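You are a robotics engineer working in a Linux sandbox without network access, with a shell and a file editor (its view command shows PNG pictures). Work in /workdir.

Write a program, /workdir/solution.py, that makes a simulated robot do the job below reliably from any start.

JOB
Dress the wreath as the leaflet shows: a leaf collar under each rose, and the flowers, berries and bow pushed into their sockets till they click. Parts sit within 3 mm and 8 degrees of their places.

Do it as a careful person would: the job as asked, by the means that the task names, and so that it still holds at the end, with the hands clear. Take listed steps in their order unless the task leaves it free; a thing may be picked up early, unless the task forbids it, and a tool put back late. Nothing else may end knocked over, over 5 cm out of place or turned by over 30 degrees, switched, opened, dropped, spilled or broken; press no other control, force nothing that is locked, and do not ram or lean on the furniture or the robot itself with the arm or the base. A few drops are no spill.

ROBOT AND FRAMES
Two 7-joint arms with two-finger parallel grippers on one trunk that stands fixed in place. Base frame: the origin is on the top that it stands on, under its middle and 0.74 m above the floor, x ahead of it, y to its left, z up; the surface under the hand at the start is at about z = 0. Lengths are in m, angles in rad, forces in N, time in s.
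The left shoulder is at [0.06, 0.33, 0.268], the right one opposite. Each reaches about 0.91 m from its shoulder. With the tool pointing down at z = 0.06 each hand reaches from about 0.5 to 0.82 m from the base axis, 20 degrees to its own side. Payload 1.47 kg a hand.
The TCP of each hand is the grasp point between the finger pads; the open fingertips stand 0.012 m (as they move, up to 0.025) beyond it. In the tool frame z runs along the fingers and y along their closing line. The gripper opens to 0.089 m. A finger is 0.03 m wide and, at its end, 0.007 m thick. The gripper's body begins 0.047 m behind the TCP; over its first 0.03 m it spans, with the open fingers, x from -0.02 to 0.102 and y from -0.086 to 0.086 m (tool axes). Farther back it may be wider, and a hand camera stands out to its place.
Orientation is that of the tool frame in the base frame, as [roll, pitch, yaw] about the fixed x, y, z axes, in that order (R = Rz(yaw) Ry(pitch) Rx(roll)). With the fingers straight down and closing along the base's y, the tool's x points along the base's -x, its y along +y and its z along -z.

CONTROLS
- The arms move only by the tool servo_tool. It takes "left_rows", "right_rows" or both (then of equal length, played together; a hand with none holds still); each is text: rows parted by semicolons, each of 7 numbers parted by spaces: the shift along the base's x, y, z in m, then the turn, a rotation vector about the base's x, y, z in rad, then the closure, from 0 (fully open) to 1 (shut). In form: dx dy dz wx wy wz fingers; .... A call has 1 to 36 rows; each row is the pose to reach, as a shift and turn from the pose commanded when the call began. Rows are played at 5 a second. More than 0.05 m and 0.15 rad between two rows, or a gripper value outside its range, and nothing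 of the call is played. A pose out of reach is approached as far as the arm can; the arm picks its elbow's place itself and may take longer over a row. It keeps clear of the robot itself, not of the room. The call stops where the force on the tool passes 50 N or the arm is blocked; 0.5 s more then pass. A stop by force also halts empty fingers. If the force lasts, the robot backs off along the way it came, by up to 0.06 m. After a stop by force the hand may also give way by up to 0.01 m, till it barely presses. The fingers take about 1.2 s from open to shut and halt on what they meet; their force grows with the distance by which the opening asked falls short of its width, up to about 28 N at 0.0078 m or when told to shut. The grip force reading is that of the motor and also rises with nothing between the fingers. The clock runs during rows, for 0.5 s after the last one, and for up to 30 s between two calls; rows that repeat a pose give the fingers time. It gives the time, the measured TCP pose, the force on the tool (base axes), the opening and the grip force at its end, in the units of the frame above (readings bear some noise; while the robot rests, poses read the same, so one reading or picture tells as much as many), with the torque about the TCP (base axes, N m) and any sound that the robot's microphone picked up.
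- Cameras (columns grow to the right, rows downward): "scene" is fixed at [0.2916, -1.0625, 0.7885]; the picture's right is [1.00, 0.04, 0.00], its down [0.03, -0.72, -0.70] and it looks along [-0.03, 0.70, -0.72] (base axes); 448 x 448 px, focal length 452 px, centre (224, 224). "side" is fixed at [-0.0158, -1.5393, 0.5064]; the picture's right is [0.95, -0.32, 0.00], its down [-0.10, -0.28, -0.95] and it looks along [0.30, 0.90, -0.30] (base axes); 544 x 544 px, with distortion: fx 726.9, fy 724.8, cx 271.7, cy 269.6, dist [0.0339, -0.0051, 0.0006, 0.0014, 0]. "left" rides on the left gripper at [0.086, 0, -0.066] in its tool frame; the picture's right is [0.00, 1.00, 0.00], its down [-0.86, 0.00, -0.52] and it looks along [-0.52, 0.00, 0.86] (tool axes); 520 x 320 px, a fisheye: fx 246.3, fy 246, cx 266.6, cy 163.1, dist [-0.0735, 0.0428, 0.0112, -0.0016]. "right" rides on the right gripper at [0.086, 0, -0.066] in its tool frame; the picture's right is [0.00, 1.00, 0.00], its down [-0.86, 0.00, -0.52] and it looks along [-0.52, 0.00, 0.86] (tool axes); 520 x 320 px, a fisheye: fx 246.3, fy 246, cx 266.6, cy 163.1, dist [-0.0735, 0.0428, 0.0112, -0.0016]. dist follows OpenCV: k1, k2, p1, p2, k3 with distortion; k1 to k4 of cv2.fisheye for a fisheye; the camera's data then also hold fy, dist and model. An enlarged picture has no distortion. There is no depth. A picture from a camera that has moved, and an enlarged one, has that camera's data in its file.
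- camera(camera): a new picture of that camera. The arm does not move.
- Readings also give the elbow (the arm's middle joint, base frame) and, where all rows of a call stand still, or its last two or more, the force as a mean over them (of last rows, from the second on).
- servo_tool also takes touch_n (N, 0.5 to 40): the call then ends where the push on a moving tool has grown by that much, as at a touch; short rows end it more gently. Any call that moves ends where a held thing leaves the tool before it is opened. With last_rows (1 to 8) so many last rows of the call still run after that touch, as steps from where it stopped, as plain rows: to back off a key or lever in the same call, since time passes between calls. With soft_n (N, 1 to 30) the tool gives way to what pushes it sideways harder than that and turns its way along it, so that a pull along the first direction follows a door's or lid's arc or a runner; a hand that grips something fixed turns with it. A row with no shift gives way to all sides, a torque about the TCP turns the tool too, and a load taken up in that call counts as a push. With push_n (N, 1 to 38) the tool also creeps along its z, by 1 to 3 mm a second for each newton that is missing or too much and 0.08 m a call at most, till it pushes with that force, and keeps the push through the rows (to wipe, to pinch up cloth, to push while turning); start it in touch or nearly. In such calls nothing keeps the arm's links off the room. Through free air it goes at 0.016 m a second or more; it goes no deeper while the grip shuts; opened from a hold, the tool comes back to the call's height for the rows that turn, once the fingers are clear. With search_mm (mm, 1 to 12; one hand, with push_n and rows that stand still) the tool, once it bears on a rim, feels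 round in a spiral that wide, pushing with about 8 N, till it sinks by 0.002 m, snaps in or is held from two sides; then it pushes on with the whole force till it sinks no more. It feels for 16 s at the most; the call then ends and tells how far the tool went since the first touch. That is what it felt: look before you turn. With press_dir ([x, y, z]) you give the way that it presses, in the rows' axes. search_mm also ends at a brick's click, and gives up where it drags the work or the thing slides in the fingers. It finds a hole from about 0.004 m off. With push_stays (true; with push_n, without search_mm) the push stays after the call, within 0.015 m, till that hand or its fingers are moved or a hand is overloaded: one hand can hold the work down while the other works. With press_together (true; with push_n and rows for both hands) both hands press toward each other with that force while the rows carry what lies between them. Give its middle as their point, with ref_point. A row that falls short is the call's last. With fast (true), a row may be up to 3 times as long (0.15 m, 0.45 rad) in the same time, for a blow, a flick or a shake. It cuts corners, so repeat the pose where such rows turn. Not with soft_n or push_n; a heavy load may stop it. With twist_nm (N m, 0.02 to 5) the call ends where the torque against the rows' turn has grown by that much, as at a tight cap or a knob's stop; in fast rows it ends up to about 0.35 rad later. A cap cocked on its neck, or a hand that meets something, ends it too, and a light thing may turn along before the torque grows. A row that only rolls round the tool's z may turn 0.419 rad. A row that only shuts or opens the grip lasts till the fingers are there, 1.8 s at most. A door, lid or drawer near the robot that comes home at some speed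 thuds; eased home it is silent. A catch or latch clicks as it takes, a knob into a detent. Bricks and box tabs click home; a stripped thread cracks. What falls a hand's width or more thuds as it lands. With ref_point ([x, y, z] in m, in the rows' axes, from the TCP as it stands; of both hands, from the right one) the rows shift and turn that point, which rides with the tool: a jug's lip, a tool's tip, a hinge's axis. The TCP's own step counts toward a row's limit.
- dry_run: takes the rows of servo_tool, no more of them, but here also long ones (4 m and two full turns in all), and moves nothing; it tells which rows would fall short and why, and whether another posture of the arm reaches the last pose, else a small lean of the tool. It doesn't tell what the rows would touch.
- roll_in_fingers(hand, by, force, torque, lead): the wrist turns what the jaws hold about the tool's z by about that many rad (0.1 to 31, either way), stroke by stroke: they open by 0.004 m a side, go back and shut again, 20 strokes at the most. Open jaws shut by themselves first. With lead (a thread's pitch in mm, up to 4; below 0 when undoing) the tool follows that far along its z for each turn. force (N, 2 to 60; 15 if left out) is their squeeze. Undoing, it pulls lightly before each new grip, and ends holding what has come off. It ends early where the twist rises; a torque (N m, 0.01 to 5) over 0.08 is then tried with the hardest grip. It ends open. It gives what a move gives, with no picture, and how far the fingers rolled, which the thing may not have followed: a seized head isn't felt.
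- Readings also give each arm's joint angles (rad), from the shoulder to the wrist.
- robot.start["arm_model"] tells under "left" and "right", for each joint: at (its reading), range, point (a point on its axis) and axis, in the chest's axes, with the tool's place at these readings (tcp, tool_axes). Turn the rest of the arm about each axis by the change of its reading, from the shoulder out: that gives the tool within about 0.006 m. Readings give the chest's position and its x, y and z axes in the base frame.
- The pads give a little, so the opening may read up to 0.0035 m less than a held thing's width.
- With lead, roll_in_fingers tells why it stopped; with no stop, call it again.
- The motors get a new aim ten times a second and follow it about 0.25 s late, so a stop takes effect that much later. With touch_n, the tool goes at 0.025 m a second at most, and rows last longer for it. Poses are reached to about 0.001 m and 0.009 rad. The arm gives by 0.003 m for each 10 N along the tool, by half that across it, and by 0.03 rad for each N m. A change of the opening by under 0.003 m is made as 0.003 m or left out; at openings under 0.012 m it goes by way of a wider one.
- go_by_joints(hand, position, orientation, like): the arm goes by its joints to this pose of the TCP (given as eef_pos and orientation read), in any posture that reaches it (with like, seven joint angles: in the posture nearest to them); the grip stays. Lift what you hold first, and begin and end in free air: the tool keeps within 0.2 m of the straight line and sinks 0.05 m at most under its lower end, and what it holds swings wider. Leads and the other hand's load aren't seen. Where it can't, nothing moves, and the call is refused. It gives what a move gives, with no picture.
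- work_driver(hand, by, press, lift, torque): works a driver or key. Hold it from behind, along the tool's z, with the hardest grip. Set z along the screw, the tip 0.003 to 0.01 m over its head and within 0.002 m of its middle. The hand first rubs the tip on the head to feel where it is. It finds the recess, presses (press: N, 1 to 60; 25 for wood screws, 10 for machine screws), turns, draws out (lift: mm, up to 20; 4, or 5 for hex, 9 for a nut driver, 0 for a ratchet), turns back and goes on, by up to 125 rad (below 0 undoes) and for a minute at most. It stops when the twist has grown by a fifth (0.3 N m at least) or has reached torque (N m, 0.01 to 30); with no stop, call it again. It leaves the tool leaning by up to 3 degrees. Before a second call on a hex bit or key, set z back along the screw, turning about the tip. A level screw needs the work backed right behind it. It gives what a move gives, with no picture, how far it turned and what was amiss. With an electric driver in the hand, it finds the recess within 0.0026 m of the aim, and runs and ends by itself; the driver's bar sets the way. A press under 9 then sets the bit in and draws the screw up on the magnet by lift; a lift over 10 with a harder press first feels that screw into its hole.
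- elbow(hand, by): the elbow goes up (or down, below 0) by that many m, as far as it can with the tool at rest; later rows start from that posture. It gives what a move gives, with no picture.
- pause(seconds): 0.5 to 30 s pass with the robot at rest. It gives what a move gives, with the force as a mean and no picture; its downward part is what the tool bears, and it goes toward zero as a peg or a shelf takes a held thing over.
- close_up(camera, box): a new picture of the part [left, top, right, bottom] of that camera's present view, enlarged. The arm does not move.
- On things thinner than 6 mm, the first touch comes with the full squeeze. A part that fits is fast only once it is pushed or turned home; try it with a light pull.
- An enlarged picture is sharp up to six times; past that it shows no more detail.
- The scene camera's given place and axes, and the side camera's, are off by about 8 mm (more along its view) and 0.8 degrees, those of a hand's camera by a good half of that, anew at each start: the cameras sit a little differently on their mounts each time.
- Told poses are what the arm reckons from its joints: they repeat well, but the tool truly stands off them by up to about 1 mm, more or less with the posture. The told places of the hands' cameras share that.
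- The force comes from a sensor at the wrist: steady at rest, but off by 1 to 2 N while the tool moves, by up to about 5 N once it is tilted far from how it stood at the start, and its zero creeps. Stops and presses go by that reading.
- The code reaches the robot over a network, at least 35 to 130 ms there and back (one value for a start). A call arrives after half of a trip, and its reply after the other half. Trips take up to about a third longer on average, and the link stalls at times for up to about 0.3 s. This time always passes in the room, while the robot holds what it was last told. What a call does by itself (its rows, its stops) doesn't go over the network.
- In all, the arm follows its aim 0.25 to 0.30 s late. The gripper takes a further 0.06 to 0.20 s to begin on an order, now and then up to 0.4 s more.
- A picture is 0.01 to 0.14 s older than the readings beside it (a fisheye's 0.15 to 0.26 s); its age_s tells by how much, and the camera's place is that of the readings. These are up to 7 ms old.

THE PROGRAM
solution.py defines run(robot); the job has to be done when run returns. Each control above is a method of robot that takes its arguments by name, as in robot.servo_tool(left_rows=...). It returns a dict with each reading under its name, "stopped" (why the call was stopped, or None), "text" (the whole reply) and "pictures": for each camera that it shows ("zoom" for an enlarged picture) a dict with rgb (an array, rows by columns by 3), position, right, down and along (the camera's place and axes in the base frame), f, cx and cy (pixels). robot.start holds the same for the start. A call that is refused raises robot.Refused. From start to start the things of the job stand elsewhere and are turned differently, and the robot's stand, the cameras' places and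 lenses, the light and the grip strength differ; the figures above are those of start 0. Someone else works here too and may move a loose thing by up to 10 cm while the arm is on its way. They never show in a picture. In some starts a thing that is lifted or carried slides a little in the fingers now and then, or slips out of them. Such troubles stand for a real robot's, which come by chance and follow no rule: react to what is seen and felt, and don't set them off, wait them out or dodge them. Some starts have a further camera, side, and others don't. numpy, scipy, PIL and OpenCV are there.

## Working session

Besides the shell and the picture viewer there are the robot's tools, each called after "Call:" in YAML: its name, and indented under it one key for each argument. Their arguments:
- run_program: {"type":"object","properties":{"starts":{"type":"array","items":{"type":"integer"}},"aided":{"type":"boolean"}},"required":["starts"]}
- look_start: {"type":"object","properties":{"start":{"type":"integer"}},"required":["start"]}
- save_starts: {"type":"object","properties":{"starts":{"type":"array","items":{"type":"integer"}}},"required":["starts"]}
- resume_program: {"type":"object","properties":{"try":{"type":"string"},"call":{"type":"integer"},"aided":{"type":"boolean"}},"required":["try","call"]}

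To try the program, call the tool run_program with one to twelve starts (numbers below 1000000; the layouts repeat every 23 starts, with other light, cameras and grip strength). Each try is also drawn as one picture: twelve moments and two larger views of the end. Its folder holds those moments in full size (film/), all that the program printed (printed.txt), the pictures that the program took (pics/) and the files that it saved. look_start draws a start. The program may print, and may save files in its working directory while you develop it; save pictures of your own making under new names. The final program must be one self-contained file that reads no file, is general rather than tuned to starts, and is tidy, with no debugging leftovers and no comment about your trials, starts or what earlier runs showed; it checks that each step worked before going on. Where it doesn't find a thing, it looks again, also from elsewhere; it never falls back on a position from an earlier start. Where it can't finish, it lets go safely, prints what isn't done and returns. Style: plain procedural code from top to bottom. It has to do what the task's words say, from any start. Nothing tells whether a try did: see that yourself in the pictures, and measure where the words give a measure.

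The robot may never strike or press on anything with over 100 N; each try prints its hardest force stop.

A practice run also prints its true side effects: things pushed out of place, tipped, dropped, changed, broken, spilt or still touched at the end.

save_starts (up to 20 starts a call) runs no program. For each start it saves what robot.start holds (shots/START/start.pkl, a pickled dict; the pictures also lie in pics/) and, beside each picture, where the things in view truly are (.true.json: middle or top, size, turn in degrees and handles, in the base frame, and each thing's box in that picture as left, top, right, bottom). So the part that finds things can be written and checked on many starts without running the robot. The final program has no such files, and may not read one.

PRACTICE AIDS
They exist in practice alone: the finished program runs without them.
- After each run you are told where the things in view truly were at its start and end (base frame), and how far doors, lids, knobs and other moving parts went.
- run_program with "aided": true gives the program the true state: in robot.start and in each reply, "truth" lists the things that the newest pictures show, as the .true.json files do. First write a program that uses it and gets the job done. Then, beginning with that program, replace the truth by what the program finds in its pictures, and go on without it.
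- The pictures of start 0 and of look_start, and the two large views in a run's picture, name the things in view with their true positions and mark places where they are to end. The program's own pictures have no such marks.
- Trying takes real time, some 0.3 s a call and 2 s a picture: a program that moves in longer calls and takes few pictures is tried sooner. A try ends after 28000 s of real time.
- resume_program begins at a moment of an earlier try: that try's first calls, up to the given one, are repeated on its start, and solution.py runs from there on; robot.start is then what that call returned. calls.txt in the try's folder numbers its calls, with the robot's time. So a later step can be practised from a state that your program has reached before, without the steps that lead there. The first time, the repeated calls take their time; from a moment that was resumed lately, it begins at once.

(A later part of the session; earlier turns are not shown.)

Call:
run_program:
  starts: [0,2,3,10,15,4]

```text
start 0: the program ran to its end; ended at 1344 s after 947 calls; force stops 0; side effects: none; picture: runs/022_start0/film.png
truly, at the start (base frame, m): leaf collar middle [0.22, 0.04, 0.016], turned -90.0 degrees; leaf collar middle [0.144, 0.173, 0.014], turned -56.0 degrees; leaf collar middle [0.389, 0.013, 0.016], turned 155.0 degrees; leaf collar middle [0.398, 0.168, 0.016], turned 100.0 degrees; leaf collar middle [0.507, 0.034, 0.016], turned -110.0 degrees; leaf collar middle [0.499, 0.148, 0.016], turned -7.0 degrees; yellow mum middle [0.19, -0.07, 0.031], turned -90.0 degrees; purple rose middle [0.553, -0.488, 0.023], turned 54.0 degrees; berry pick middle [0.407, -0.44, 0.031], turned -81.0 degrees; pink rose middle [0.403,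 -0.65, 0.032], turned 120.0 degrees; yellow mum middle [0.47, -0.07, 0.031], turned -90.0 degrees; cream rose middle [0.482, -0.717, 0.023], turned 105.0 degrees; berry pick middle [0.309, -0.575, 0.031], turned -82.0 degrees; cream rose middle [0.38, -0.57, 0.034], turned -90.0 degrees; yellow mum middle [0.206, -0.454, 0.029], turned -78.0 degrees; pink rose middle [0.396, -0.504, 0.032], turned -104.0 degrees
truly, at the end (base frame, m): leaf collar middle [0.366, -0.366, 0.036], turned -102.0 degrees; leaf collar middle [0.446, -0.187, 0.036], turned -106.0 degrees; leaf collar middle [0.261, -0.351, 0.036], turned -167.0 degrees; leaf collar middle [0.259, -0.131, 0.036], turned 104.0 degrees; leaf collar middle [0.447, -0.294, 0.036], turned -128.0 degrees; leaf collar middle [0.365, -0.116, 0.036], turned 14.0 degrees; yellow mum middle [0.19, -0.07, 0.031], turned -90.0 degrees; purple rose middle [0.259, -0.131, 0.054], turned 160.0 degrees; berry pick middle [0.407, -0.44, 0.031], turned -81.0 degrees; pink rose middle [0.365, -0.116, 0.054], turned 114.0 degrees; yellow mum middle [0.47, -0.07, 0.031], turned -90.0 degrees; cream rose middle [0.311, 0.049, 0.032], turned -5.0 degrees; berry pick middle [0.309, -0.575, 0.031], turned -82.0 degrees; cream rose middle [0.447, -0.294, 0.054], turned -173.0 degrees; yellow mum middle [0.206, -0.454, 0.029], turned -78.0 degrees; pink rose middle [0.367, -0.365, 0.054], turned 133.0 degrees
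#947 Not done: cream at socket 8, bow at socket 0, berry at socket 3, berry at socket 7, berry at socket 11, mum at socket 1, mum at socket 5, mum at socket 9, mum at socket 13

start 2: the program ran to its end; ended at 2088 s after 1370 calls; force stops 0; side effects: none; picture: runs/022_start2/film.png
truly, at the start (base frame, m): leaf collar middle [0.203, 0.026, 0.016], turned -5.0 degrees; leaf collar middle [0.188, 0.156, 0.016], turned 22.0 degrees; leaf collar middle [0.317, 0.012, 0.016], turned -137.0 degrees; leaf collar middle [0.313, 0.162, 0.016], turned 53.0 degrees; leaf collar middle [0.45, 0.019, 0.016], turned -150.0 degrees; leaf collar middle [0.471, 0.209, 0.016], turned 22.0 degrees; yellow mum middle [0.19, -0.07, 0.031], turned -90.0 degrees; purple rose middle [0.522, -0.503, 0.023], turned -149.0 degrees; berry pick middle [0.341, -0.547, 0.031], turned 75.0 degrees; pink rose middle [0.465, -0.575, 0.034], turned -90.0 degrees; yellow mum middle [0.47, -0.07, 0.031], turned -90.0 degrees; cream rose middle [0.491, -0.686, 0.032], turned -90.0 degrees; berry pick middle [0.308, -0.503, 0.031], turned -87.0 degrees; cream rose middle [0.336, -0.587, 0.032], turned -117.0 degrees; yellow mum middle [0.191, -0.443, 0.029], turned 82.0 degrees; pink rose middle [0.321, -0.663, 0.025], turned -62.0 degrees
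truly, at the end (base frame, m): leaf collar middle [0.449, -0.294, 0.036], turned -10.0 degrees; leaf collar middle [0.367, -0.115, 0.036], turned 20.0 degrees; leaf collar middle [0.261, -0.351, 0.036], turned -121.0 degrees; leaf collar middle [0.448, -0.187, 0.036], turned 49.0 degrees; leaf collar middle [0.367, -0.364, 0.036], turned -123.0 degrees; leaf collar middle [0.26, -0.13, 0.036], turned 36.0 degrees; yellow mum middle [0.222, -0.169, 0.051], turned -26.0 degrees; purple rose middle [0.261, -0.35, 0.054], turned 169.0 degrees; berry pick middle [0.313, -0.111, 0.053], turned -68.0 degrees; pink rose middle [0.368, -0.365, 0.054], turned 147.0 degrees; yellow mum middle [0.222, -0.312, 0.051], turned 42.0 degrees; cream rose middle [0.449, -0.294, 0.054], turned -113.0 degrees; berry pick middle [0.313, -0.369, 0.053], turned 146.0 degrees; cream rose middle [0.449, -0.186, 0.054], turned 88.0 degrees; yellow mum middle [0.416, -0.338, 0.051], turned -19.0 degrees; pink rose middle [0.368, -0.116, 0.054], turned -59.0 degrees
#1370 Not done: bow at socket 0

start 3: the program crashed; ended at 1200 s after 757 calls; force stops 0; side effects: none; picture: runs/022_start3/film.png
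truly, at the start (base frame, m): leaf collar middle [0.189, 0.018, 0.016], turned -113.0 degrees; leaf collar middle [0.138, 0.191, 0.013], turned 118.0 degrees; leaf collar middle [0.365, 0.04, 0.016], turned 73.0 degrees; leaf collar middle [0.33, 0.152, 0.016], turned -39.0 degrees; leaf collar middle [0.509, 0.048, 0.015], turned -102.0 degrees; leaf collar middle [0.509, 0.198, 0.015], turned 88.0 degrees; yellow mum middle [0.19, -0.07, 0.031], turned -90.0 degrees; purple rose middle [0.383, -0.446, 0.032], turned -78.0 degrees; berry pick middle [0.237, -0.558, 0.029], turned -113.0 degrees; pink rose middle [0.509, -0.566, 0.023], turned -125.0 degrees; yellow mum middle [0.47, -0.07, 0.031], turned -90.0 degrees; cream rose middle [0.472, -0.687, 0.032], turned -84.0 degrees; berry pick middle [0.329, -0.482, 0.03], turned 105.0 degrees; cream rose middle [0.392, -0.532, 0.025], turned 54.0 degrees; yellow mum middle [0.223, -0.447, 0.029], turned 152.0 degrees; pink rose middle [0.213, -0.662, 0.032], turned 175.0 degrees
truly, at the end (base frame, m): leaf collar middle [0.367, -0.366, 0.036], turned -112.0 degrees; leaf collar middle [0.366, -0.117, 0.036], turned 140.0 degrees; leaf collar middle [0.26, -0.352, 0.036], turned -21.0 degrees; leaf collar middle [0.447, -0.187, 0.036], turned -46.0 degrees; leaf collar middle [0.448, -0.295, 0.036], turned -114.0 degrees; leaf collar middle [0.26, -0.131, 0.036], turned 59.0 degrees; yellow mum middle [0.19, -0.07, 0.031], turned -90.0 degrees; purple rose middle [0.261, -0.352, 0.054], turned 94.0 degrees; berry pick middle [0.237, -0.558, 0.029], turned -113.0 degrees; pink rose middle [0.367, -0.366, 0.054], turned 152.0 degrees; yellow mum middle [0.47, -0.07, 0.031], turned -90.0 degrees; cream rose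 middle [0.448, -0.187, 0.054], turned -90.0 degrees; berry pick middle [0.325, 0.036, 0.024], turned -30.0 degrees; cream rose middle [0.448, -0.295, 0.054], turned 12.0 degrees; yellow mum middle [0.223, -0.447, 0.029], turned 152.0 degrees; pink rose middle [0.367, -0.117, 0.054], turned -175.0 degrees
Traceback (most recent call last):
  File "solution.py", line 1280, in run
    _plain_run(robot)
    ~~~~~~~~~~^^^^^^^
  File "solution.py", line 1261, in run
    dress()
    ~~~~~^^
  File "solution.py", line 1253, in dress
    if not do_step(step):
           ~~~~~~~^^^^^^
  File "solution.py", line 1227, in do_step
    survey(0.7 * surveys)
    ~~~~~~^^^^^^^^^^^^^^^
  File "solution.py", line 844, in survey
    world["parts"] = spot(cams, world["origin"], (0.36, 0.64))
                     ~~~~^^^^^^^^^^^^^^^^^^^^^^^^^^^^^^^^^^^^^
  File "solution.py", line 366, in spot
    found += [{"kind": kind, "point": p, "axes": np.eye(3), "score": v} for p, v in zip(grid[peaks], vote[peaks])]
                                                                                        ~~~~^^^^^^^
IndexError: boolean index did not match indexed array along axis 0; size of axis is 853 but size of corresponding boolean axis is 4

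start 10: the program ran to its end; ended at 1078 s after 718 calls; force stops 0; side effects: wr mum is still touched; picture: runs/022_start10/film.png
truly, at the start (base frame, m): leaf collar middle [0.22, 0.04, 0.016], turned -90.0 degrees; leaf collar middle [0.184, 0.149, 0.016], turned -83.0 degrees; leaf collar middle [0.323, 0.073, 0.016], turned 59.0 degrees; leaf collar middle [0.36, 0.21, 0.016], turned -13.0 degrees; leaf collar middle [0.44, 0.04, 0.016], turned -22.0 degrees; leaf collar middle [0.467, 0.187, 0.016], turned -177.0 degrees; yellow mum middle [0.142, 0.025, 0.02], turned -121.0 degrees; purple rose middle [0.465, -0.49, 0.034], turned -90.0 degrees; berry pick middle [0.254, -0.46, 0.031], turned 56.0 degrees; pink rose middle [0.465, -0.575, 0.034], turned -90.0 degrees; yellow mum middle [0.47, -0.07, 0.031], turned -90.0 degrees; cream rose middle [0.465, -0.66, 0.034], turned -90.0 degrees; berry pick middle [0.362, -0.613, 0.031], turned 98.0 degrees; cream rose middle [0.38, -0.57, 0.034], turned -90.0 degrees; yellow mum middle [0.218, -0.624, 0.029], turned -175.0 degrees; pink rose middle [0.341, -0.486, 0.032], turned 84.0 degrees
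truly, at the end (base frame, m): leaf collar middle [0.447, -0.295, 0.036], turned -112.0 degrees; leaf collar middle [0.447, -0.187, 0.036], turned -84.0 degrees; leaf collar middle [0.366, -0.365, 0.036], turned 84.0 degrees; leaf collar middle [0.367, -0.116, 0.036], turned -34.0 degrees; leaf collar middle [0.26, -0.35, 0.036], turned -158.0 degrees; leaf collar middle [0.26, -0.13, 0.036], turned -178.0 degrees; yellow mum middle [0.142, 0.025, 0.02], turned -121.0 degrees; purple rose middle [0.26, -0.35, 0.054], turned -113.0 degrees; berry pick middle [0.211, -0.444, 0.024], turned 60.0 degrees; pink rose middle [0.367, -0.116, 0.054], turned 163.0 degrees; yellow mum middle [0.546, 0.24, 0.52], turned 169.0 degrees; cream rose middle [0.448, -0.187, 0.054], turned 106.0 degrees; berry pick middle [0.422, 0.073, 0.029], turned -153.0 degrees; cream rose middle [0.447, -0.294, 0.054], turned -165.0 degrees; yellow mum middle [0.218, -0.624, 0.029], turned -175.0 degrees; pink rose middle [0.366, -0.365, 0.054], turned 43.0 degrees
#718 Not done: bow at socket 0, berry at socket 3, berry at socket 7, berry at socket 11, mum at socket 1, mum at socket 5, mum at socket 9, mum at socket 13

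start 15: the program ran to its end; ended at 1844 s after 1271 calls; force stops 0; side effects: none; picture: runs/022_start15/film.png
truly, at the start (base frame, m): leaf collar middle [0.22, 0.04, 0.016], turned -90.0 degrees; leaf collar middle [0.153, 0.159, 0.016], turned -7.0 degrees; leaf collar middle [0.33, 0.04, 0.016], turned -56.0 degrees; leaf collar middle [0.272, 0.167, 0.016], turned 49.0 degrees; leaf collar middle [0.476, 0.017, 0.016], turned -165.0 degrees; leaf collar middle [0.481, 0.197, 0.016], turned 44.0 degrees; yellow mum middle [0.14, -0.036, 0.02], turned -14.0 degrees; purple rose middle [0.315, -0.716, 0.023], turned -149.0 degrees; berry pick middle [0.137, -0.251, 0.022], turned -173.0 degrees; pink rose middle [0.518, -0.571, 0.023], turned 68.0 degrees; yellow mum middle [0.47, -0.07, 0.031], turned -90.0 degrees; cream rose middle [0.237, -0.555, 0.032], turned -103.0 degrees; berry pick middle [0.272, -0.438, 0.031], turned -108.0 degrees; cream rose middle [0.38, -0.57, 0.034], turned -90.0 degrees; yellow mum middle [0.161, -0.487, 0.029], turned -85.0 degrees; pink rose middle [0.348, -0.485, 0.032], turned -161.0 degrees
truly, at the end (base frame, m): leaf collar middle [0.368, -0.363, 0.036], turned -93.0 degrees; leaf collar middle [0.368, -0.114, 0.036], turned 13.0 degrees; leaf collar middle [0.262, -0.348, 0.036], turned 165.0 degrees; leaf collar middle [0.449, -0.185, 0.036], turned 52.0 degrees; leaf collar middle [0.449, -0.293, 0.036], turned -154.0 degrees; leaf collar middle [0.261, -0.128, 0.036], turned 62.0 degrees; yellow mum middle [0.096, 0.046, 0.014], turned -3.0 degrees; purple rose middle [0.261, -0.128, 0.054], turned 164.0 degrees; berry pick middle [0.313, -0.367, 0.053], turned 134.0 degrees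; pink rose middle [0.368, -0.114, 0.054], turned 2.0 degrees; yellow mum middle [0.416, -0.14, 0.051], turned 69.0 degrees; cream rose middle [0.449, -0.185, 0.054], turned -109.0 degrees; berry pick middle [0.46, -0.238, 0.053], turned 91.0 degrees; cream rose middle [0.449, -0.292, 0.054], turned -93.0 degrees; yellow mum middle [0.416, -0.336, 0.051], turned 86.0 degrees; pink rose middle [0.368, -0.363, 0.054], turned 125.0 degrees
#1271 Not done: bow at socket 0, mum at socket 13

start 4: the program ran to its end; ended at 1747 s after 1172 calls; force stops 0; side effects: none; picture: runs/022_start4/film.png
truly, at the start (base frame, m): leaf collar middle [0.168, 0.005, 0.016], turned 96.0 degrees; leaf collar middle [0.14, 0.143, 0.013], turned 158.0 degrees; leaf collar middle [0.294, -0.009, 0.016], turned -38.0 degrees; leaf collar middle [0.33, 0.152, 0.016], turned -39.0 degrees; leaf collar middle [0.468, 0.02, 0.016], turned -116.0 degrees; leaf collar middle [0.5, 0.139, 0.016], turned 58.0 degrees; yellow mum middle [0.19, -0.07, 0.031], turned -90.0 degrees; purple rose middle [0.458, -0.464, 0.025], turned -172.0 degrees; berry pick middle [0.228, -0.467, 0.031], turned 179.0 degrees; pink rose middle [0.487, -0.592, 0.032], turned -171.0 degrees; yellow mum middle [0.47, -0.07, 0.031], turned -90.0 degrees; cream rose middle [0.508, -0.683, 0.023], turned -84.0 degrees; berry pick middle [0.43, -0.682, 0.031], turned 117.0 degrees; cream rose middle [0.391, -0.586, 0.032], turned 29.0 degrees; yellow mum middle [0.292, -0.62, 0.029], turned -170.0 degrees; pink rose middle [0.38, -0.462, 0.032], turned 119.0 degrees
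truly, at the end (base frame, m): leaf collar middle [0.449, -0.293, 0.036], turned 98.0 degrees; leaf collar middle [0.367, -0.115, 0.036], turned 169.0 degrees; leaf collar middle [0.264, -0.351, 0.036], turned 32.0 degrees; leaf collar middle [0.448, -0.185, 0.036], turned -37.0 degrees; leaf collar middle [0.37, -0.364, 0.036], turned -117.0 degrees; leaf collar middle [0.261, -0.131, 0.036], turned 55.0 degrees; yellow mum middle [0.223, -0.313, 0.051], turned -126.0 degrees; purple rose middle [0.263, -0.351, 0.054], turned -24.0 degrees; berry pick middle [0.315, -0.369, 0.053], turned -78.0 degrees; pink rose middle [0.367, -0.115, 0.054], turned -123.0 degrees; yellow mum middle [0.418, -0.337, 0.051], turned 92.0 degrees; cream rose middle [0.449, -0.185, 0.054], turned -137.0 degrees; berry pick middle [0.461, -0.239, 0.053], turned 32.0 degrees; cream rose middle [0.45, -0.293, 0.054], turned -95.0 degrees; yellow mum middle [0.222, -0.169, 0.051], turned 127.0 degrees; pink rose middle [0.37, -0.364, 0.054], turned 35.0 degrees
#1172 Not done: bow at socket 0
```

```bash
cd /workdir; for s in 2 4; do echo "=== $s"; grep -n -i -A14 "^#[0-9]* bow" runs/022_start$s/out.txt | cut -c1-230 | head -70; done
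```

```text
=== 2
175:#697 bow [ 170.1 -619.3   36.1] 32deg 1.43 0
176-#702    sight 0 [ 0.3 -0.3  0. ]
177-#713    look right ['berry [ 220.6 -515.3   36.9] 1deg 0.77', 'bow [ 170.  -619.4   36.8] 32deg 1.46']
178-#716    grasp lean 15 askew 30 room 17.0
179-#719    check 1.49 [0.8 0.  0. ]
180-#720    reached [ 0.1 -0.2  0.5]
181-#721    width 0.0145 [0.0, -0.1, 0.1]
182-#742    measured bow moved [2.8 0.4 1.2] turned [-4. -3. -1.] contrast [0.75 0.55 0.83] aside [1.   0.25]
183-#747    socket 0 lean 27
184-#766    measured bow moved [ 0.5 -0.1  0. ] turned [ 3. -1.  3.] contrast [0.73 0.73 0.82] aside [1. 0.]
185-#771    sight 0 [ 0.3 -0.3  0. ]
186-#774    socket 0 lean 26
187-#793    measured bow moved [-0.1 -0.   0.1] turned [ 0. -0. -1.] contrast [0.72 0.73 0.81] aside [1.   0.25]
188-#798    sight 0 [ 0.2 -0.4  0. ]
189-#801    socket 0 lean 25
--
191:#809 bow [329.9  29.9  29.3] 0deg 1.00 0
192-#814    sight 0 [-0.1 -0.2  0. ]
193-#824    look right ['cream [318.9  24.7   2.9] 148deg 0.47', 'bow [317.3  30.9  38.7] 23deg 1.40', 'bow [316.8  30.6  39.1] 24deg 1.39']
194-#827    grasp lean 38 askew 30 room 6.0
195-#830    check 1.36 [ 0.5 -1.   0. ]
196-#831    reached [-1.1  1.6  2.8]
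197-#831    no grip 0.0299
198-#833 berry [ 308.1 -503.4   36. ] 1deg 0.86 0
199-#838    sight 3 [-0.2  0.2  0. ]
200-#847    look right ['pink [ 215.6 -513.5   35.6] 61deg -0.32', 'berry [ 221.1 -515.4   36. ] 1deg 0.87', 'berry [ 308.1 -503.4   36. ] 3deg 0.94', 'collar [ 331.9 -550.5   11.6] 87deg -0.11']
201-#850    grasp lean 3 askew 0 room 14.4
202-#853    check 0.96 [0. 0. 0.]
203-#854    reached [0.1 0.2 0.2]
204-#855    width 0.0381 [0.1, -0.2, -0.1]
205-#868    measured berry moved [-0.  -0.   0.6] turned [-2.  0.  0.] contrast [0.67 0.81 0.7 ] aside [1.25 0.5 ]
--
287:#1123 bow [317.4  30.7  38.8] 23deg 1.47 1
288-#1128    sight 0 [ 0.6 -1.2  0. ]
289-#1139    look right ['cream [325.3  24.6  -3.7] 151deg 0.54', 'berry [408.3 110.4  29.1] 88deg 1.09', 'bow [317.4  30.7  38.6] 23deg 1.46', 'bow [317.5  30.6  38.7] 23deg 1.45']
290-#1142    grasp lean 37 askew 30 room 10.1
291-#1145    check 1.37 [ 0.5 -0.8  0. ]
292-#1146    reached [-1.5  1.5  2.7]
293-#1146    no grip 0.0304
294-#1148 berry [408.3 110.4  29.1] 88deg 1.09 1
295-#1153    sight 11 [-0.5 -0.7  0. ]
296-#1163    look right ['cream [313.9  22.7  19.7] 153deg 0.30', 'berry [408.5 110.4  28. ] 90deg 1.14', 'bow [317.1  29.9  38.3] 22deg 1.03']
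297-#1168    grasp lean 60 askew 30 room 6.3
298-#1171    check 0.92 [-1.5  1.   0. ]
299-#1172    reached [-0.3  0.9 -0.3]
300-#1173    width 0.0376 [0.5, -0.2, -0.3]
301-#1187    measured berry moved [-0.   0.1  2.5] turned [ 1.  2. -0.] contrast [0.54 0.77 0.23] aside [1.25 0.25]
--
318:#1236 bow [317.1  29.9  38.3] 22deg 1.03 2
319-#1240    sight 0 [ 0.2 -0.1  0. ]
320-#1249    look right ['bow [317.4  30.5  38.7] 23deg 1.51', 'bow [317.1  30.4  39. ] 24deg 1.50', 'bow [317.3  30.4  38.8] 24deg 1.51']
321-#1252    grasp lean 38 askew 30 room 10.0
322-#1255    check 1.37 [ 0.7 -1.   0. ]
323-#1256    reached [-1.3  2.8  2.7]
324-#1256    no grip 0.0299
325:#1258 bow [317.3  30.4  38.8] 24deg 1.51 3
326-#1263    sight 0 [-0.4 -0.1  0. ]
327-#1274    look right ['cream [322.6  24.1  -2.7] 156deg 0.53', 'bow [317.1  30.   39.1] 24deg 1.44']
328-#1277    grasp lean 37 askew 30 room 10.4
329-#1280    check 1.38 [ 0.8 -0.8  0. ]
330-#1281    reached [-1.6  1.8  2.7]
331-#1281    no grip 0.0296
332-#1305    survey 6 [('cream', 0.33, 0.05), ('pink', 0.38, -0.35), ('pink', 0.37, -0.14), ('mum', 0.43, -0.31), ('mum', 0.41, -0.16), ('bow', 0.31, 0.03)]
333-#1325    survey 6 [('cream', 0.54, -0.45), ('cream', 0.33, 0.02), ('cream', 0.14, 0.29), ('pink', 0.38, -0.34), ('pink', 0.37, -0.14), ('mum', 0.44, -0.33), ('berry', 0.37, -0.36), ('berry', 0.47, -0.27), ('bow', 0.31, 0.04)]
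334-#1346    survey 6 [('cream', 0.55, -0.45), ('cream', 0.54, -0.03), ('pink', 0.37, -0.14), ('mum', 0.42, -0.32), ('mum', 0.2, -0.29), ('mum', 0.21, -0.2), ('mum', 0.42, -0.17), ('berry', 0.45, -0.27), ('bow', 0.31, 0.04)]
335-#1366    survey 6 [('cream', 0.54, -0.44), ('cream', 0.53, -0.38), ('purple', 0.37, -0.34), ('purple', 0.25, -0.33), ('mum', 0.2, -0.29), ('mum', 0.42, -0.17), ('mum', 0.23, -0.15), ('bow', 0.31, 0.05)]
336-#1370 Not done: bow at socket 0
=== 4
157:#635 bow [ 149.9 -558.1   34. ] 0deg 0.55 0
158-#640    sight 0 [ 0.5 -0.5  0. ]
159-#651    look right ['berry [ 227.6 -466.8   36.5] 2deg 0.79', 'bow [ 148.6 -559.3   35.8] 33deg 1.30']
160-#655    grasp lean 33 askew 0 room 10.5
161-#658    check 1.88 [0.8 0.2 0. ]
162-#659    reached [-0.3  0.1  0.6]
163-#660    width 0.0137 [0.2, -0.4, -0.3]
164-#668    laid down, lean 0, tilt 0, height 0.1
165:#670 bow [329.3  29.9  28.9] 0deg 1.00 0
166-#675    sight 0 [-0.1 -0.6  0. ]
167-#685    look right ['bow [317.5  22.4  38.6] 23deg 1.41']
168-#688    grasp lean 37 askew 30 room 10.1
169-#691    check 1.38 [1. 0. 0.]
170-#692    reached [-1.9  0.6  2.6]
171-#692    no grip 0.03
172-#694 berry [ 227.6 -466.8   36.5] 2deg 0.79 0
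173-#699    sight 3 [ 0.3 -0.3  0. ]
174-#708    look right ['purple [ 260.9 -351.6   64. ] 13deg 0.72', 'berry [ 227.8 -467.3   36. ] 1deg 0.99']
175-#711    grasp lean 9 askew 10 room 14.2
176-#714    check 0.91 [-0.3 -0.5  0. ]
177-#715    reached [-0.3  0.3  0.2]
178-#716    width 0.0389 [0.2, -0.5, -0.2]
179-#730    measured berry moved [0.4 0.1 0.6] turned [ 1. -2. -0.] contrast [0.48 0.72 0.56] aside [-1.  -0.5]
--
263:#1012 bow [317.5  22.4  38.6] 23deg 1.41 1
264-#1016    sight 0 [ 1.4 -0.9  0. ]
265-#1027    look right ['bow [318.   22.4  38.4] 22deg 1.45', 'bow [317.6  22.4  38.3] 23deg 1.44']
266-#1030    grasp lean 37 askew 30 room 10.2
267-#1033    check 1.38 [ 1.  -0.5  0. ]
268-#1034    reached [-2.3  1.8  2.4]
269-#1034    no grip 0.0303
270:#1036 bow [318.   22.4  38.4] 22deg 1.45 2
271-#1041    sight 0 [ 0.9 -1.2  0. ]
272-#1051    look right ['bow [318.   22.3  39. ] 24deg 1.45', 'bow [318.   22.2  38.6] 23deg 1.46']
273-#1054    grasp lean 37 askew 30 room 10.0
274-#1057    check 1.35 [ 1.2 -1.   0. ]
275-#1058    reached [-2.3  0.9  3.4]
276-#1058    no grip 0.03
277:#1060 bow [318.   22.2  38.6] 23deg 1.46 3
278-#1065    sight 0 [ 0.6 -1.1  0. ]
279-#1075    look right ['bow [318.6  21.7  38.4] 23deg 1.45']
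280-#1078    grasp lean 37 askew 30 room 9.9
281-#1081    check 1.36 [ 1.  -0.8  0. ]
282-#1082    reached [-2.2  0.9  2.7]
283-#1082    no grip 0.0303
284-#1106    survey 6 [('pink', 0.36, -0.34), ('pink', 0.37, -0.14), ('purple', 0.27, -0.33), ('mum', 0.43, -0.31), ('mum', 0.44, -0.15), ('berry', 0.37, -0.36), ('berry', 0.36, -0.12), ('bow', 0.32, 0.01)]
285-#1127    survey 6 [('pink', 0.38, -0.33), ('purple', 0.26, -0.32), ('berry', 0.31, -0.35), ('bow', 0.33, 0.0)]
286-#1148    survey 6 [('pink', 0.38, -0.33), ('pink', 0.37, -0.14), ('purple', 0.25, -0.16), ('mum', 0.44, -0.33), ('mum', 0.43, -0.17), ('berry', 0.37, -0.36), ('berry', 0.47, -0.27), ('bow', 0.33, 0.01), ('bow', 0.31, 0.03)]
287-#1168    survey 6 [('cream', 0.51, -0.43), ('pink', 0.38, -0.34), ('mum', 0.43, -0.31), ('mum', 0.21, -0.29), ('mum', 0.43, -0.16), ('berry', 0.45, -0.27), ('bow', 0.31, 0.04)]
288-#1172 Not done: bow at socket 0
```

```bash
cd /workdir && awk '/^#719 /,/^#748 /' runs/022_start2/log.txt | cut -c1-260 | grep -v "pause\|close_up" | head -90
```

```text
  >>>    check 1.49 [0.8 0.  0. ]
#720 1066.4 dress>do_step>fetch>pick servo_tool {'right_rows': '12 rows, last 0.00681 -0.01335 -0.05500 0.00000 0.00000 0.00000 0.66216', 'touch_n': 4}
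    right pos [0.1677, -0.6149, 0.0566] rpy [2.88, 0.016, 0.53] F [-0.1, -0.1, 0.2] T [0.06, -0.02, 0.03] w 0.0304 q [-1.129, -0.288, -0.099, 3.046, 0.038, 0.122, -1.798]
  >>>    reached [ 0.1 -0.2  0.5]
#721 1067.8 dress>do_step>fetch>pick>grip>shift servo_tool {'right_rows': '2 rows, last 0.00000 0.00000 0.00000 0.00000 0.00000 0.00000 1.00000'}
    right pos [0.1676, -0.6148, 0.0566] rpy [2.88, 0.016, 0.53] F [0.0, -0.1, 0.1] T [0.04, -0.02, 0.03] w 0.0145 q [-1.129, -0.288, -0.099, 3.046, 0.038, 0.122, -1.798]
  >>>    width 0.0145 [0.0, -0.1, 0.1]
#722 1069.2 dress>do_step>fetch>pick>shift servo_tool {'right_rows': '4 rows, last 0.00000 0.00000 0.03000 0.00000 0.00000 0.00000 1.00000'}
    right pos [0.1672, -0.6144, 0.0862] rpy [2.878, 0.017, 0.532] F [-0.1, -0.4, -0.4] T [0.07, -0.03, 0.03] w 0.0139 q [-1.162, -0.452, -0.073, 3.035, 0.007, 0.297, -1.773]
#723 1070.7 dress>do_step>fetch>fit_to_wreath>measure>travel servo_tool {'right_rows': '3 rows, last 0.00000 0.00000 0.06676 0.00000 0.00000 0.00000 1.00000'}
    right pos [0.1672, -0.6142, 0.1532] rpy [2.878, 0.016, 0.53] F [-0.1, -0.2, -0.4] T [0.05, -0.03, 0.04] w 0.0139 q [-1.197, -0.703, -0.033, 2.948, 0.017, 0.635, -1.772]
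#724 1073.1 dress>do_step>fetch>fit_to_wreath>measure>travel>go go_by_joints {'hand': 'right', 'position': [0.407, -0.52, 0.182], 'orientation': [2.828, 0.024, 1.186], 'like': [-0.484, -0.389, -0.022, 2.674, 0.011, 0.542, -1.705]}
    right pos [0.406, -0.5204, 0.1817] rpy [2.831, 0.024, 1.185] F [0.1, -0.5, -0.5] T [0.09, 0.01, 0.06] w 0.0139 q [-0.463, -0.389, -0.045, 2.674, -0.007, 0.545, -1.691]
#725 1075.5 dress>do_step>fetch>fit_to_wreath>measure>travel>go go_by_joints {'hand': 'right', 'position': [0.541, -0.224, 0.183], 'orientation': [2.775, 0.019, 1.846], 'like': [0.228, -0.075, -0.011, 2.4, 0.006, 0.449, -1.638]}
    right pos [0.5416, -0.2243, 0.183] rpy [2.777, 0.025, 1.841] F [-0.1, -0.3, -0.3] T [0.07, -0.01, 0.07] w 0.0139 q [0.195, -0.073, 0.021, 2.396, -0.003, 0.452, -1.627]
#726 1077.0 dress>do_step>fetch>fit_to_wreath>measure>travel>go go_by_joints {'hand': 'right', 'position': [0.405, 0.143, 0.156], 'orientation': [2.722, -0.0, 2.511], 'like': [0.941, 0.239, 0.0, 2.127, 0.0, 0.356, -1.57]}
    right pos [0.4043, 0.1435, 0.1553] rpy [2.726, 0.0, 2.51] F [-0.3, -0.1, -0.1] T [0.06, -0.01, 0.05] w 0.0139 q [0.909, 0.239, 0.033, 2.124, -0.021, 0.361, -1.552]
#727 1077.0 dress>do_step>fetch>fit_to_wreath>measure>travel dry_run {'right_rows': '0.00000 0.00000 -0.01199 0.00000 0.00000 0.00000 1.00000'}
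#728 1078.9 dress>do_step>fetch>fit_to_wreath>measure>travel servo_tool {'right_rows': '2 rows, last 0.00000 0.00000 -0.01199 0.00000 0.00000 0.00000 1.00000'}
    right pos [0.4048, 0.143, 0.1443] rpy [2.724, 0.0, 2.508] F [-0.2, -0.1, -0.4] T [0.06, -0.01, 0.04] w 0.0139 q [0.908, 0.262, 0.033, 2.133, -0.024, 0.33, -1.548]
#731 1081.0 dress>do_step>fetch>fit_to_wreath>measure>travel servo_tool {'right_rows': '0.00000 0.00000 0.01199 0.00000 0.00000 0.00000 1.00000'}
    right pos [0.4049, 0.1427, 0.1553] rpy [2.726, -0.002, 2.508] F [0.1, -0.2, -0.5] T [0.08, 0.01, 0.05] w 0.0139 q [0.902, 0.239, 0.038, 2.126, -0.023, 0.361, -1.55]
#732 1083.6 dress>do_step>fetch>fit_to_wreath>measure>travel>go go_by_joints {'hand': 'right', 'position': [0.405, 0.143, 0.154], 'orientation': [3.142, -0.42, 0.941], 'like': [0.941, 0.242, 0.0, 2.128, -0.0, 0.351, 0.0]}
    right pos [0.4045, 0.1434, 0.1543] rpy [3.138, -0.422, 0.941] F [0.1, -0.6, -0.1] T [0.1, 0.02, 0.06] w 0.0136 q [0.944, 0.241, -0.002, 2.129, -0.012, 0.349, 0.012]
#733 1083.6 dress>do_step>fetch>fit_to_wreath>measure>travel dry_run {'right_rows': '0.00000 0.00000 -0.00995 0.00000 0.00000 0.00000 1.00000'}
#734 1084.7 dress>do_step>fetch>fit_to_wreath>measure>travel servo_tool {'right_rows': '2 rows, last 0.00000 0.00000 -0.00995 0.00000 0.00000 0.00000 1.00000'}
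    right pos [0.4045, 0.1435, 0.1441] rpy [3.138, -0.421, 0.943] F [-0.2, -0.2, -0.2] T [0.05, 0.0, 0.04] w 0.0136 q [0.942, 0.262, 0.0, 2.136, -0.012, 0.325, 0.01]
#737 1086.8 dress>do_step>fetch>fit_to_wreath>measure>travel servo_tool {'right_rows': '0.00000 0.00000 0.00995 0.00000 0.00000 0.00000 1.00000'}
    right pos [0.4047, 0.1434, 0.1536] rpy [3.138, -0.421, 0.943] F [0.1, -0.2, -0.5] T [0.07, 0.02, 0.05] w 0.0136 q [0.941, 0.243, 0.002, 2.129, -0.012, 0.349, 0.01]
#738 1089.4 dress>do_step>fetch>fit_to_wreath>measure>travel>go go_by_joints {'hand': 'right', 'position': [0.405, 0.143, 0.156], 'orientation': [-2.722, -0.0, -0.629], 'like': [0.941, 0.239, 0.0, 2.126, -0.0, 0.357, 1.57]}
    right pos [0.4047, 0.1435, 0.156] rpy [-2.723, -0.002, -0.627] F [0.0, -0.2, -0.3] T [0.06, 0.03, 0.04] w 0.0136 q [0.956, 0.239, -0.014, 2.124, 0.005, 0.36, 1.564]
#739 1089.4 dress>do_step>fetch>fit_to_wreath>measure>travel dry_run {'right_rows': '0.00000 0.00000 -0.01199 0.00000 0.00000 0.00000 1.00000'}
#740 1090.5 dress>do_step>fetch>fit_to_wreath>measure>travel servo_tool {'right_rows': '2 rows, last 0.00000 0.00000 -0.01199 0.00000 0.00000 0.00000 1.00000'}
    right pos [0.4049, 0.1435, 0.144] rpy [-2.723, -0.002, -0.625] F [-0.1, -0.1, -0.4] T [0.05, 0.0, 0.04] w 0.0136 q [0.955, 0.262, -0.012, 2.133, 0.007, 0.33, 1.562]
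  >>>    measured bow moved [2.8 0.4 1.2] turned [-4. -3. -1.] contrast [0.75 0.55 0.83] aside [1.   0.25]
#743 1093.5 dress>do_step>fetch>fit_to_wreath>travel servo_tool {'right_rows': '0.00000 0.00000 0.01186 0.00000 0.00000 0.00000 1.00000'}
    right pos [0.4047, 0.1433, 0.156] rpy [-2.724, -0.002, -0.625] F [0.2, -0.1, -0.3] T [0.05, 0.03, 0.04] w 0.0136 q [0.955, 0.239, -0.012, 2.124, 0.005, 0.36, 1.562]
#744 1095.6 dress>do_step>fetch>fit_to_wreath>travel>go go_by_joints {'hand': 'right', 'position': [0.302, -0.035, 0.164], 'orientation': [3.067, -0.037, 0.488], 'like': [0.929, -0.211, -0.006, 2.463, -0.109, 0.89, 0.505]}
    right pos [0.3021, -0.0361, 0.1635] rpy [3.068, -0.04, 0.489] F [0.0, -0.2, -0.2] T [0.06, -0.01, 0.03] w 0.0136 q [0.894, -0.215, 0.028, 2.47, -0.099, 0.885, 0.496]
#745 1097.6 dress>do_step>fetch>fit_to_wreath>travel>go go_by_joints {'hand': 'right', 'position': [0.202, -0.233, 0.16], 'orientation': [-3.078, 0.464, 1.55], 'like': [0.904, -0.662, 0.0, 2.802, -0.223, 1.421, -0.551]}
    right pos [0.202, -0.2337, 0.16] rpy [-3.075, 0.464, 1.552] F [0.0, -0.5, -0.3] T [0.06, -0.03, 0.0] w 0.0136 q [0.911, -0.66, -0.01, 2.801, -0.229, 1.421, -0.55]
#746 1097.6 dress>do_step>fetch>fit_to_wreath>travel dry_run {'right_rows': '3 rows, last 0.00446 0.02744 -0.02251 0.00000 0.00000 0.00000 1.00000'}
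#747 1099.3 dress>do_step>fetch>fit_to_wreath>travel servo_tool {'right_rows': '5 rows, last 0.00000 0.00000 -0.05751 0.00000 0.00000 0.00000 1.00000'}
    right pos [0.2013, -0.2338, 0.1025] rpy [-3.079, 0.464, 1.548] F [-0.1, -0.5, -0.2] T [0.06, -0.04, 0.01] w 0.0196 q [0.897, -0.525, -0.012, 2.901, -0.25, 1.19, -0.503]
  >>>    socket 0 lean 27
#748 1100.7 dress>do_step>fetch>fit_to_wreath>measure>travel servo_tool {'right_rows': '3 rows, last 0.00000 0.00000 0.05751 0.00000 0.00000 0.00000 1.00000'}
```

```bash
cd /workdir && ls runs/022_start2/ runs/022_start2/pics | head -40; ls runs/022_start2/pics | wc -l; cat dv.py
```

```text
runs/022_start2/:
calls.txt
ck_1042.pkl
ck_1086.pkl
ck_1128.pkl
ck_1153.pkl
ck_1201.pkl
ck_121.pkl
ck_1240.pkl
ck_1263.pkl
ck_151.pkl
ck_164.pkl
ck_198.pkl
ck_206.pkl
ck_240.pkl
ck_273.pkl
ck_285.pkl
ck_305.pkl
ck_315.pkl
ck_320.pkl
ck_371.pkl
ck_422.pkl
ck_467.pkl
ck_522.pkl
ck_57.pkl
ck_575.pkl
ck_595.pkl
ck_609.pkl
ck_651.pkl
ck_702.pkl
ck_814.pkl
ck_838.pkl
ck_87.pkl
ck_880.pkl
ck_922.pkl
ck_953.pkl
ck_999.pkl
film
film.png
log.txt
524
# dev helpers
import pickle,numpy as np,cv2,time,sys
np.set_printoptions(precision=4,suppress=True,linewidth=170)
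NAME={'leaf collar':'collar','yellow mum':'mum','berry pick':'berry','pink rose':'pink','purple rose':'purple','cream rose':'cream'}
HEIGHT={'collar':.014,'mum':.0405,'berry':.044,'pink':.0465,'purple':.0465,'cream':.0465,'bow':.04}
def conv(S,p):
    c={'position':np.array(p['position']),'axes':np.stack([p['right'],p['down'],p['along']],1),'f':np.array([p['f'],p.get('fy',p['f'])]),'centre':np.array([p['cx'],p['cy']])-.5,'rgb':p['rgb']}
    if p.get('model')=='fisheye': c['dist']=p['dist']
    c['tints']=S.tints(p['rgb']); return c
def best3(S,T,X):
    out=[]
    for k in range(0,len(T),4 if len(T)>4 else 2):
        G=T[k:k+(4 if len(T)>4 else 2)]
        def marg(c):
            uv=S.project(c,X); return min(*uv,*(np.array(c['rgb'].shape[1::-1])-uv))
        c=max(G,key=marg)
        if marg(c)>0: out.append(c)
    return out
def draw(S,kind,cam,p,R,rad=.05,n=150):
    d=S.unit(p-cam['position']); U=S.unit(np.cross(d,[0,0,1.])); V=np.cross(d,U); g=np.arange(-n//2,n//2)*2*rad/n
    o=S.sample(cam,cam['rgb'],p+g[None,:,None]*U+g[:,None,None]*V); o=(255*(o/255.)**.7).astype(np.uint8)
    v={'position':cam['position'],'axes':np.stack([U,V,d],1),'f':np.linalg.norm(p-cam['position'])/(2*rad/n),'centre':np.array([n//2,n//2])}
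    for name,P in S.SHAPES[kind]:
        uv=S.project(v,(P-S.MIDDLE[kind]*S.UP)@R.T+p); cv2.polylines(o,[cv2.convexHull(np.rint(uv*16).astype(np.int32))],True,(255,255,255) if name=='head' else (0,255,255),1,cv2.LINE_AA,4)
    return o
def sheet(rows,cols,out='v/m.png'):
    h=max(r.shape[0] for r in rows); w=max(r.shape[1] for r in rows); n=(len(rows)+cols-1)//cols; M=np.zeros((h*n,w*cols,3),np.uint8)
    for i,r in enumerate(rows): M[i//cols*h:i//cols*h+r.shape[0],i%cols*w:i%cols*w+r.shape[1]]=r
    cv2.imwrite(out,M[...,::-1])
def label(o,t): o=np.ascontiguousarray(o); cv2.putText(o,t,(3,12),0,.42,(255,255,0),1,cv2.LINE_AA); return o
import json,glob
def pic(path):
    p=json.load(open(path+'.json')); p['rgb']=cv2.imread(path+'.png')[...,::-1].copy(); return p
```

```bash
cd /workdir && awk '/^#748 /,/^#809 /' runs/022_start2/log.txt | grep -v "pause\|close_up\|dry_run" | sed -e 's/dress>do_step>fetch>//' -e 's/T \[[^]]*\]//' -e "s/'orientation.*//" -e 's/ q \[.*//' | paste - - | cut -c1-250 | head -60; grep -n "^74[5-9]\|^ *74[5-9]" runs/022_start2/calls.txt | cut -c1-400
```

```text
#748 1100.7 fit_to_wreath>measure>travel servo_tool {'right_rows': '3 rows, last 0.00000 0.00000 0.05751 0.00000 0.00000 0.00000 1.00000'}	    right pos [0.201, -0.2339, 0.1603] rpy [-3.077, 0.464, 1.55] F [0.1, -0.4, -0.4]  w 0.0204
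#749 1102.2 fit_to_wreath>measure>travel>go go_by_joints {'hand': 'right', 'position': [0.303, -0.037, 0.164], 	    right pos [0.3031, -0.0368, 0.1636] rpy [3.105, 0.073, 2.052] F [-0.3, -0.6, -0.8]  w 0.0204
#750 1103.9 fit_to_wreath>measure>travel>go go_by_joints {'hand': 'right', 'position': [0.407, 0.141, 0.156], 	    right pos [0.4071, 0.1412, 0.1554] rpy [2.718, -0.002, 2.508] F [-0.2, -0.2, -0.3]  w 0.0204
#752 1105.0 fit_to_wreath>measure>travel servo_tool {'right_rows': '2 rows, last 0.00000 0.00000 -0.01093 0.00000 0.00000 0.00000 1.00000'}	    right pos [0.4066, 0.1405, 0.1449] rpy [2.719, -0.002, 2.506] F [-0.1, -0.2, -0.2]  w 0.0204
#755 1107.1 fit_to_wreath>measure>travel servo_tool {'right_rows': '0.00000 0.00000 0.01093 0.00000 0.00000 0.00000 1.00000'}	    right pos [0.407, 0.1407, 0.1558] rpy [2.718, -0.002, 2.508] F [-0.2, -0.1, -0.3]  w 0.0204
#756 1109.7 fit_to_wreath>measure>travel>go go_by_joints {'hand': 'right', 'position': [0.403, 0.141, 0.153], 	    right pos [0.4029, 0.1406, 0.1533] rpy [3.138, -0.42, 0.941] F [0.4, -0.7, -0.1]  w 0.0204
#758 1110.8 fit_to_wreath>measure>travel servo_tool {'right_rows': '2 rows, last 0.00000 0.00000 -0.00948 0.00000 0.00000 0.00000 1.00000'}	    right pos [0.4026, 0.1409, 0.1441] rpy [3.138, -0.42, 0.943] F [0.1, -0.1, -0.1]  w 0.0204
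#761 1112.9 fit_to_wreath>measure>travel servo_tool {'right_rows': '0.00000 0.00000 0.00948 0.00000 0.00000 0.00000 1.00000'}	    right pos [0.4027, 0.1413, 0.1532] rpy [3.138, -0.42, 0.943] F [0.1, 0.1, -0.4]  w 0.0204
#762 1115.5 fit_to_wreath>measure>travel>go go_by_joints {'hand': 'right', 'position': [0.402, 0.145, 0.156], 	    right pos [0.4024, 0.1452, 0.1558] rpy [-2.723, -0.003, -0.63] F [-0.3, -0.2, 0.3]  w 0.0204
#764 1116.6 fit_to_wreath>measure>travel servo_tool {'right_rows': '2 rows, last 0.00000 0.00000 -0.01064 0.00000 0.00000 0.00000 1.00000'}	    right pos [0.4021, 0.1449, 0.1449] rpy [-2.723, -0.002, -0.628] F [0.0, 0.0, -0.3]  w 0.0204
  >>>    measured bow moved [ 0.5 -0.1  0. ] turned [ 3. -1.  3.] contrast [0.73 0.73 0.82] aside [1. 0.]	#767 1119.6 fit_to_wreath>sight>travel servo_tool {'right_rows': '0.00000 0.00000 0.00948 0.00000 0.00000 0.00000 1.00000'}
    right pos [0.4029, 0.1448, 0.1549] rpy [-2.723, -0.002, -0.628] F [0.0, 0.0, -0.3]  w 0.0204	#768 1121.3 fit_to_wreath>sight>travel>go go_by_joints {'hand': 'right', 'position': [0.266, -0.027, 0.223], 
    right pos [0.2659, -0.0265, 0.2232] rpy [-2.934, 0.03, -0.707] F [0.0, -0.4, -0.1]  w 0.0204	#769 1123.0 fit_to_wreath>sight>travel>go go_by_joints {'hand': 'right', 'position': [0.151, -0.191, 0.161], 
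    right pos [0.1504, -0.1909, 0.1611] rpy [-3.14, -0.002, -0.787] F [-0.2, -0.1, -0.4]  w 0.0204	  >>>    sight 0 [ 0.3 -0.3  0. ]
#772 1127.8 fit_to_wreath>travel>go go_by_joints {'hand': 'right', 'position': [0.201, -0.234, 0.159], 	    right pos [0.2009, -0.2335, 0.1586] rpy [-3.108, 0.445, 1.593] F [-0.1, -0.3, -0.3]  w 0.0204
#774 1129.6 fit_to_wreath>travel servo_tool {'right_rows': '5 rows, last 0.00000 0.00000 -0.05529 0.00000 0.00000 0.00000 1.00000'}	    right pos [0.2006, -0.2344, 0.103] rpy [-3.109, 0.447, 1.594] F [0.0, -0.3, -0.2]  w 0.0204
  >>>    socket 0 lean 26	#775 1130.9 fit_to_wreath>measure>travel servo_tool {'right_rows': '3 rows, last 0.00000 0.00000 0.05529 0.00000 0.00000 0.00000 1.00000'}
    right pos [0.2005, -0.2343, 0.1586] rpy [-3.103, 0.445, 1.599] F [-0.1, -0.2, -0.4]  w 0.0204	#776 1132.4 fit_to_wreath>measure>travel>go go_by_joints {'hand': 'right', 'position': [0.299, -0.036, 0.167], 
    right pos [0.299, -0.0362, 0.1666] rpy [3.084, 0.072, 2.08] F [-0.2, -0.4, -0.5]  w 0.0204	#777 1133.9 fit_to_wreath>measure>travel>go go_by_joints {'hand': 'right', 'position': [0.407, 0.141, 0.155], 
    right pos [0.4069, 0.141, 0.1539] rpy [2.721, -0.004, 2.512] F [0.0, -0.4, -0.3]  w 0.0204	#779 1135.0 fit_to_wreath>measure>travel servo_tool {'right_rows': '2 rows, last 0.00000 0.00000 -0.00973 0.00000 0.00000 0.00000 1.00000'}
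    right pos [0.4071, 0.141, 0.1449] rpy [2.721, -0.004, 2.512] F [0.0, -0.2, -0.5]  w 0.0204	#782 1137.1 fit_to_wreath>measure>travel servo_tool {'right_rows': '0.00000 0.00000 0.00973 0.00000 0.00000 0.00000 1.00000'}
    right pos [0.4067, 0.1403, 0.1548] rpy [2.721, -0.004, 2.51] F [0.0, 0.0, -0.4]  w 0.0201	#783 1139.8 fit_to_wreath>measure>travel>go go_by_joints {'hand': 'right', 'position': [0.402, 0.14, 0.152], 
    right pos [0.4029, 0.1404, 0.1518] rpy [-3.14, -0.417, 0.937] F [0.1, -0.3, -0.4]  w 0.0201	#785 1140.9 fit_to_wreath>measure>travel servo_tool {'right_rows': '2 rows, last 0.00000 0.00000 -0.00821 0.00000 0.00000 0.00000 1.00000'}
    right pos [0.4026, 0.1402, 0.1433] rpy [-3.142, -0.417, 0.942] F [0.0, -0.1, -0.2]  w 0.0201	#788 1143.0 fit_to_wreath>measure>travel servo_tool {'right_rows': '0.00000 0.00000 0.00821 0.00000 0.00000 0.00000 1.00000'}
    right pos [0.4025, 0.1404, 0.1522] rpy [3.142, -0.419, 0.941] F [0.0, 0.1, -0.3]  w 0.0201	#789 1145.6 fit_to_wreath>measure>travel>go go_by_joints {'hand': 'right', 'position': [0.402, 0.145, 0.155], 
    right pos [0.4025, 0.1451, 0.1547] rpy [-2.723, 0.003, -0.627] F [0.1, 0.0, -0.4]  w 0.0201	#791 1146.7 fit_to_wreath>measure>travel servo_tool {'right_rows': '2 rows, last 0.00000 0.00000 -0.00950 0.00000 0.00000 0.00000 1.00000'}
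    right pos [0.4022, 0.145, 0.1454] rpy [-2.723, 0.003, -0.625] F [0.0, 0.1, -0.2]  w 0.0201	  >>>    measured bow moved [-0.1 -0.   0.1] turned [ 0. -0. -1.] contrast [0.72 0.73 0.81] aside [1.   0.25]
#794 1149.6 fit_to_wreath>sight>travel servo_tool {'right_rows': '0.00000 0.00000 0.00931 0.00000 0.00000 0.00000 1.00000'}	    right pos [0.4018, 0.1449, 0.1548] rpy [-2.723, 0.003, -0.627] F [0.0, -0.1, -0.2]  w 0.0201
#795 1151.3 fit_to_wreath>sight>travel>go go_by_joints {'hand': 'right', 'position': [0.267, -0.028, 0.223], 	    right pos [0.267, -0.0276, 0.2229] rpy [-2.936, 0.021, -0.702] F [0.1, 0.0, -0.3]  w 0.0201
#796 1152.9 fit_to_wreath>sight>travel>go go_by_joints {'hand': 'right', 'position': [0.151, -0.191, 0.161], 	    right pos [0.1511, -0.1909, 0.1607] rpy [-3.141, 0.002, -0.786] F [0.1, 0.0, -0.4]  w 0.0201
  >>>    sight 0 [ 0.2 -0.4  0. ]	#799 1157.8 fit_to_wreath>travel>go go_by_joints {'hand': 'right', 'position': [0.201, -0.234, 0.157], 
    right pos [0.2003, -0.2339, 0.157] rpy [-3.129, 0.44, 1.571] F [0.0, -0.2, -0.3]  w 0.0201	#801 1159.5 fit_to_wreath>travel servo_tool {'right_rows': '5 rows, last 0.00000 0.00000 -0.05379 0.00000 0.00000 0.00000 1.00000'}
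    right pos [0.2007, -0.2348, 0.103] rpy [-3.128, 0.44, 1.567] F [-0.2, -0.1, -0.3]  w 0.0201	  >>>    socket 0 lean 25
#802 1161.1 lay_down>travel servo_tool {'right_rows': '3 rows, last 0.00000 0.00000 0.05379 0.00000 0.00000 0.00000 1.00000'}	    right pos [0.2005, -0.2345, 0.1574] rpy [-3.128, 0.44, 1.569] F [0.2, 0.3, 0.0]  w 0.0201
#803 1163.3 lay_down>travel>go go_by_joints {'hand': 'right', 'position': [0.271, -0.104, 0.195], 	    right pos [0.2699, -0.1046, 0.1945] rpy [-3.138, 0.419, 1.569] F [0.1, -0.3, -0.2]  w 0.0201
#804 1165.5 lay_down>travel>go go_by_joints {'hand': 'right', 'position': [0.33, 0.035, 0.156], 	    right pos [0.3296, 0.0348, 0.1553] rpy [3.141, 0.402, 1.573] F [0.0, -0.1, -0.4]  w 0.0201
#806 1168.2 lay_down>travel servo_tool {'right_rows': '6 rows, last 0.00000 0.00000 -0.06396 0.00000 0.00000 0.00000 1.00000'}	    right pos [0.3301, 0.0361, 0.0918] rpy [3.141, 0.399, 1.573] F [0.0, -0.3, -0.3]  w 0.0201
#807 1171.2 lay_down servo_tool {'right_rows': '11 rows, last 0.00000 0.00000 -0.03300 0.00000 0.00000 0.00000 1.00000', 'touch_n': 3}	    right pos [0.3298, 0.0353, 0.0612] rpy [3.141, 0.401, 1.573] F [-0.3, -0.3, 0.1]  w 0.0201
    | stopped in row 11 (right hand): the force on the tool changed by as much as was asked; the commanded pose now lies on the row's line, as far along as the tool got	  >>>    laid down, lean 23, tilt 2, height -0.4
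#808 1172.4 lay_down>let_go>grip>shift servo_tool {'right_rows': '2 rows, last 0.00000 0.00000 0.00000 0.00000 0.00000 0.00000 0.64977'}	    right pos [0.3298, 0.0353, 0.0611] rpy [-3.14, 0.401, 1.573] F [-0.3, -0.2, -0.3]  w 0.0313
#809 1173.8 lay_down>let_go servo_tool {'right_rows': '4 rows, last 0.00000 0.02325 0.05500 0.00000 0.00000 0.00000 0.64977'}	
745:745 1097.6 s go_by_joints
746:746 1097.7 s dry_run
747:747 1099.3 s servo_tool
748:748 1100.7 s servo_tool
749:749 1102.2 s go_by_joints
```

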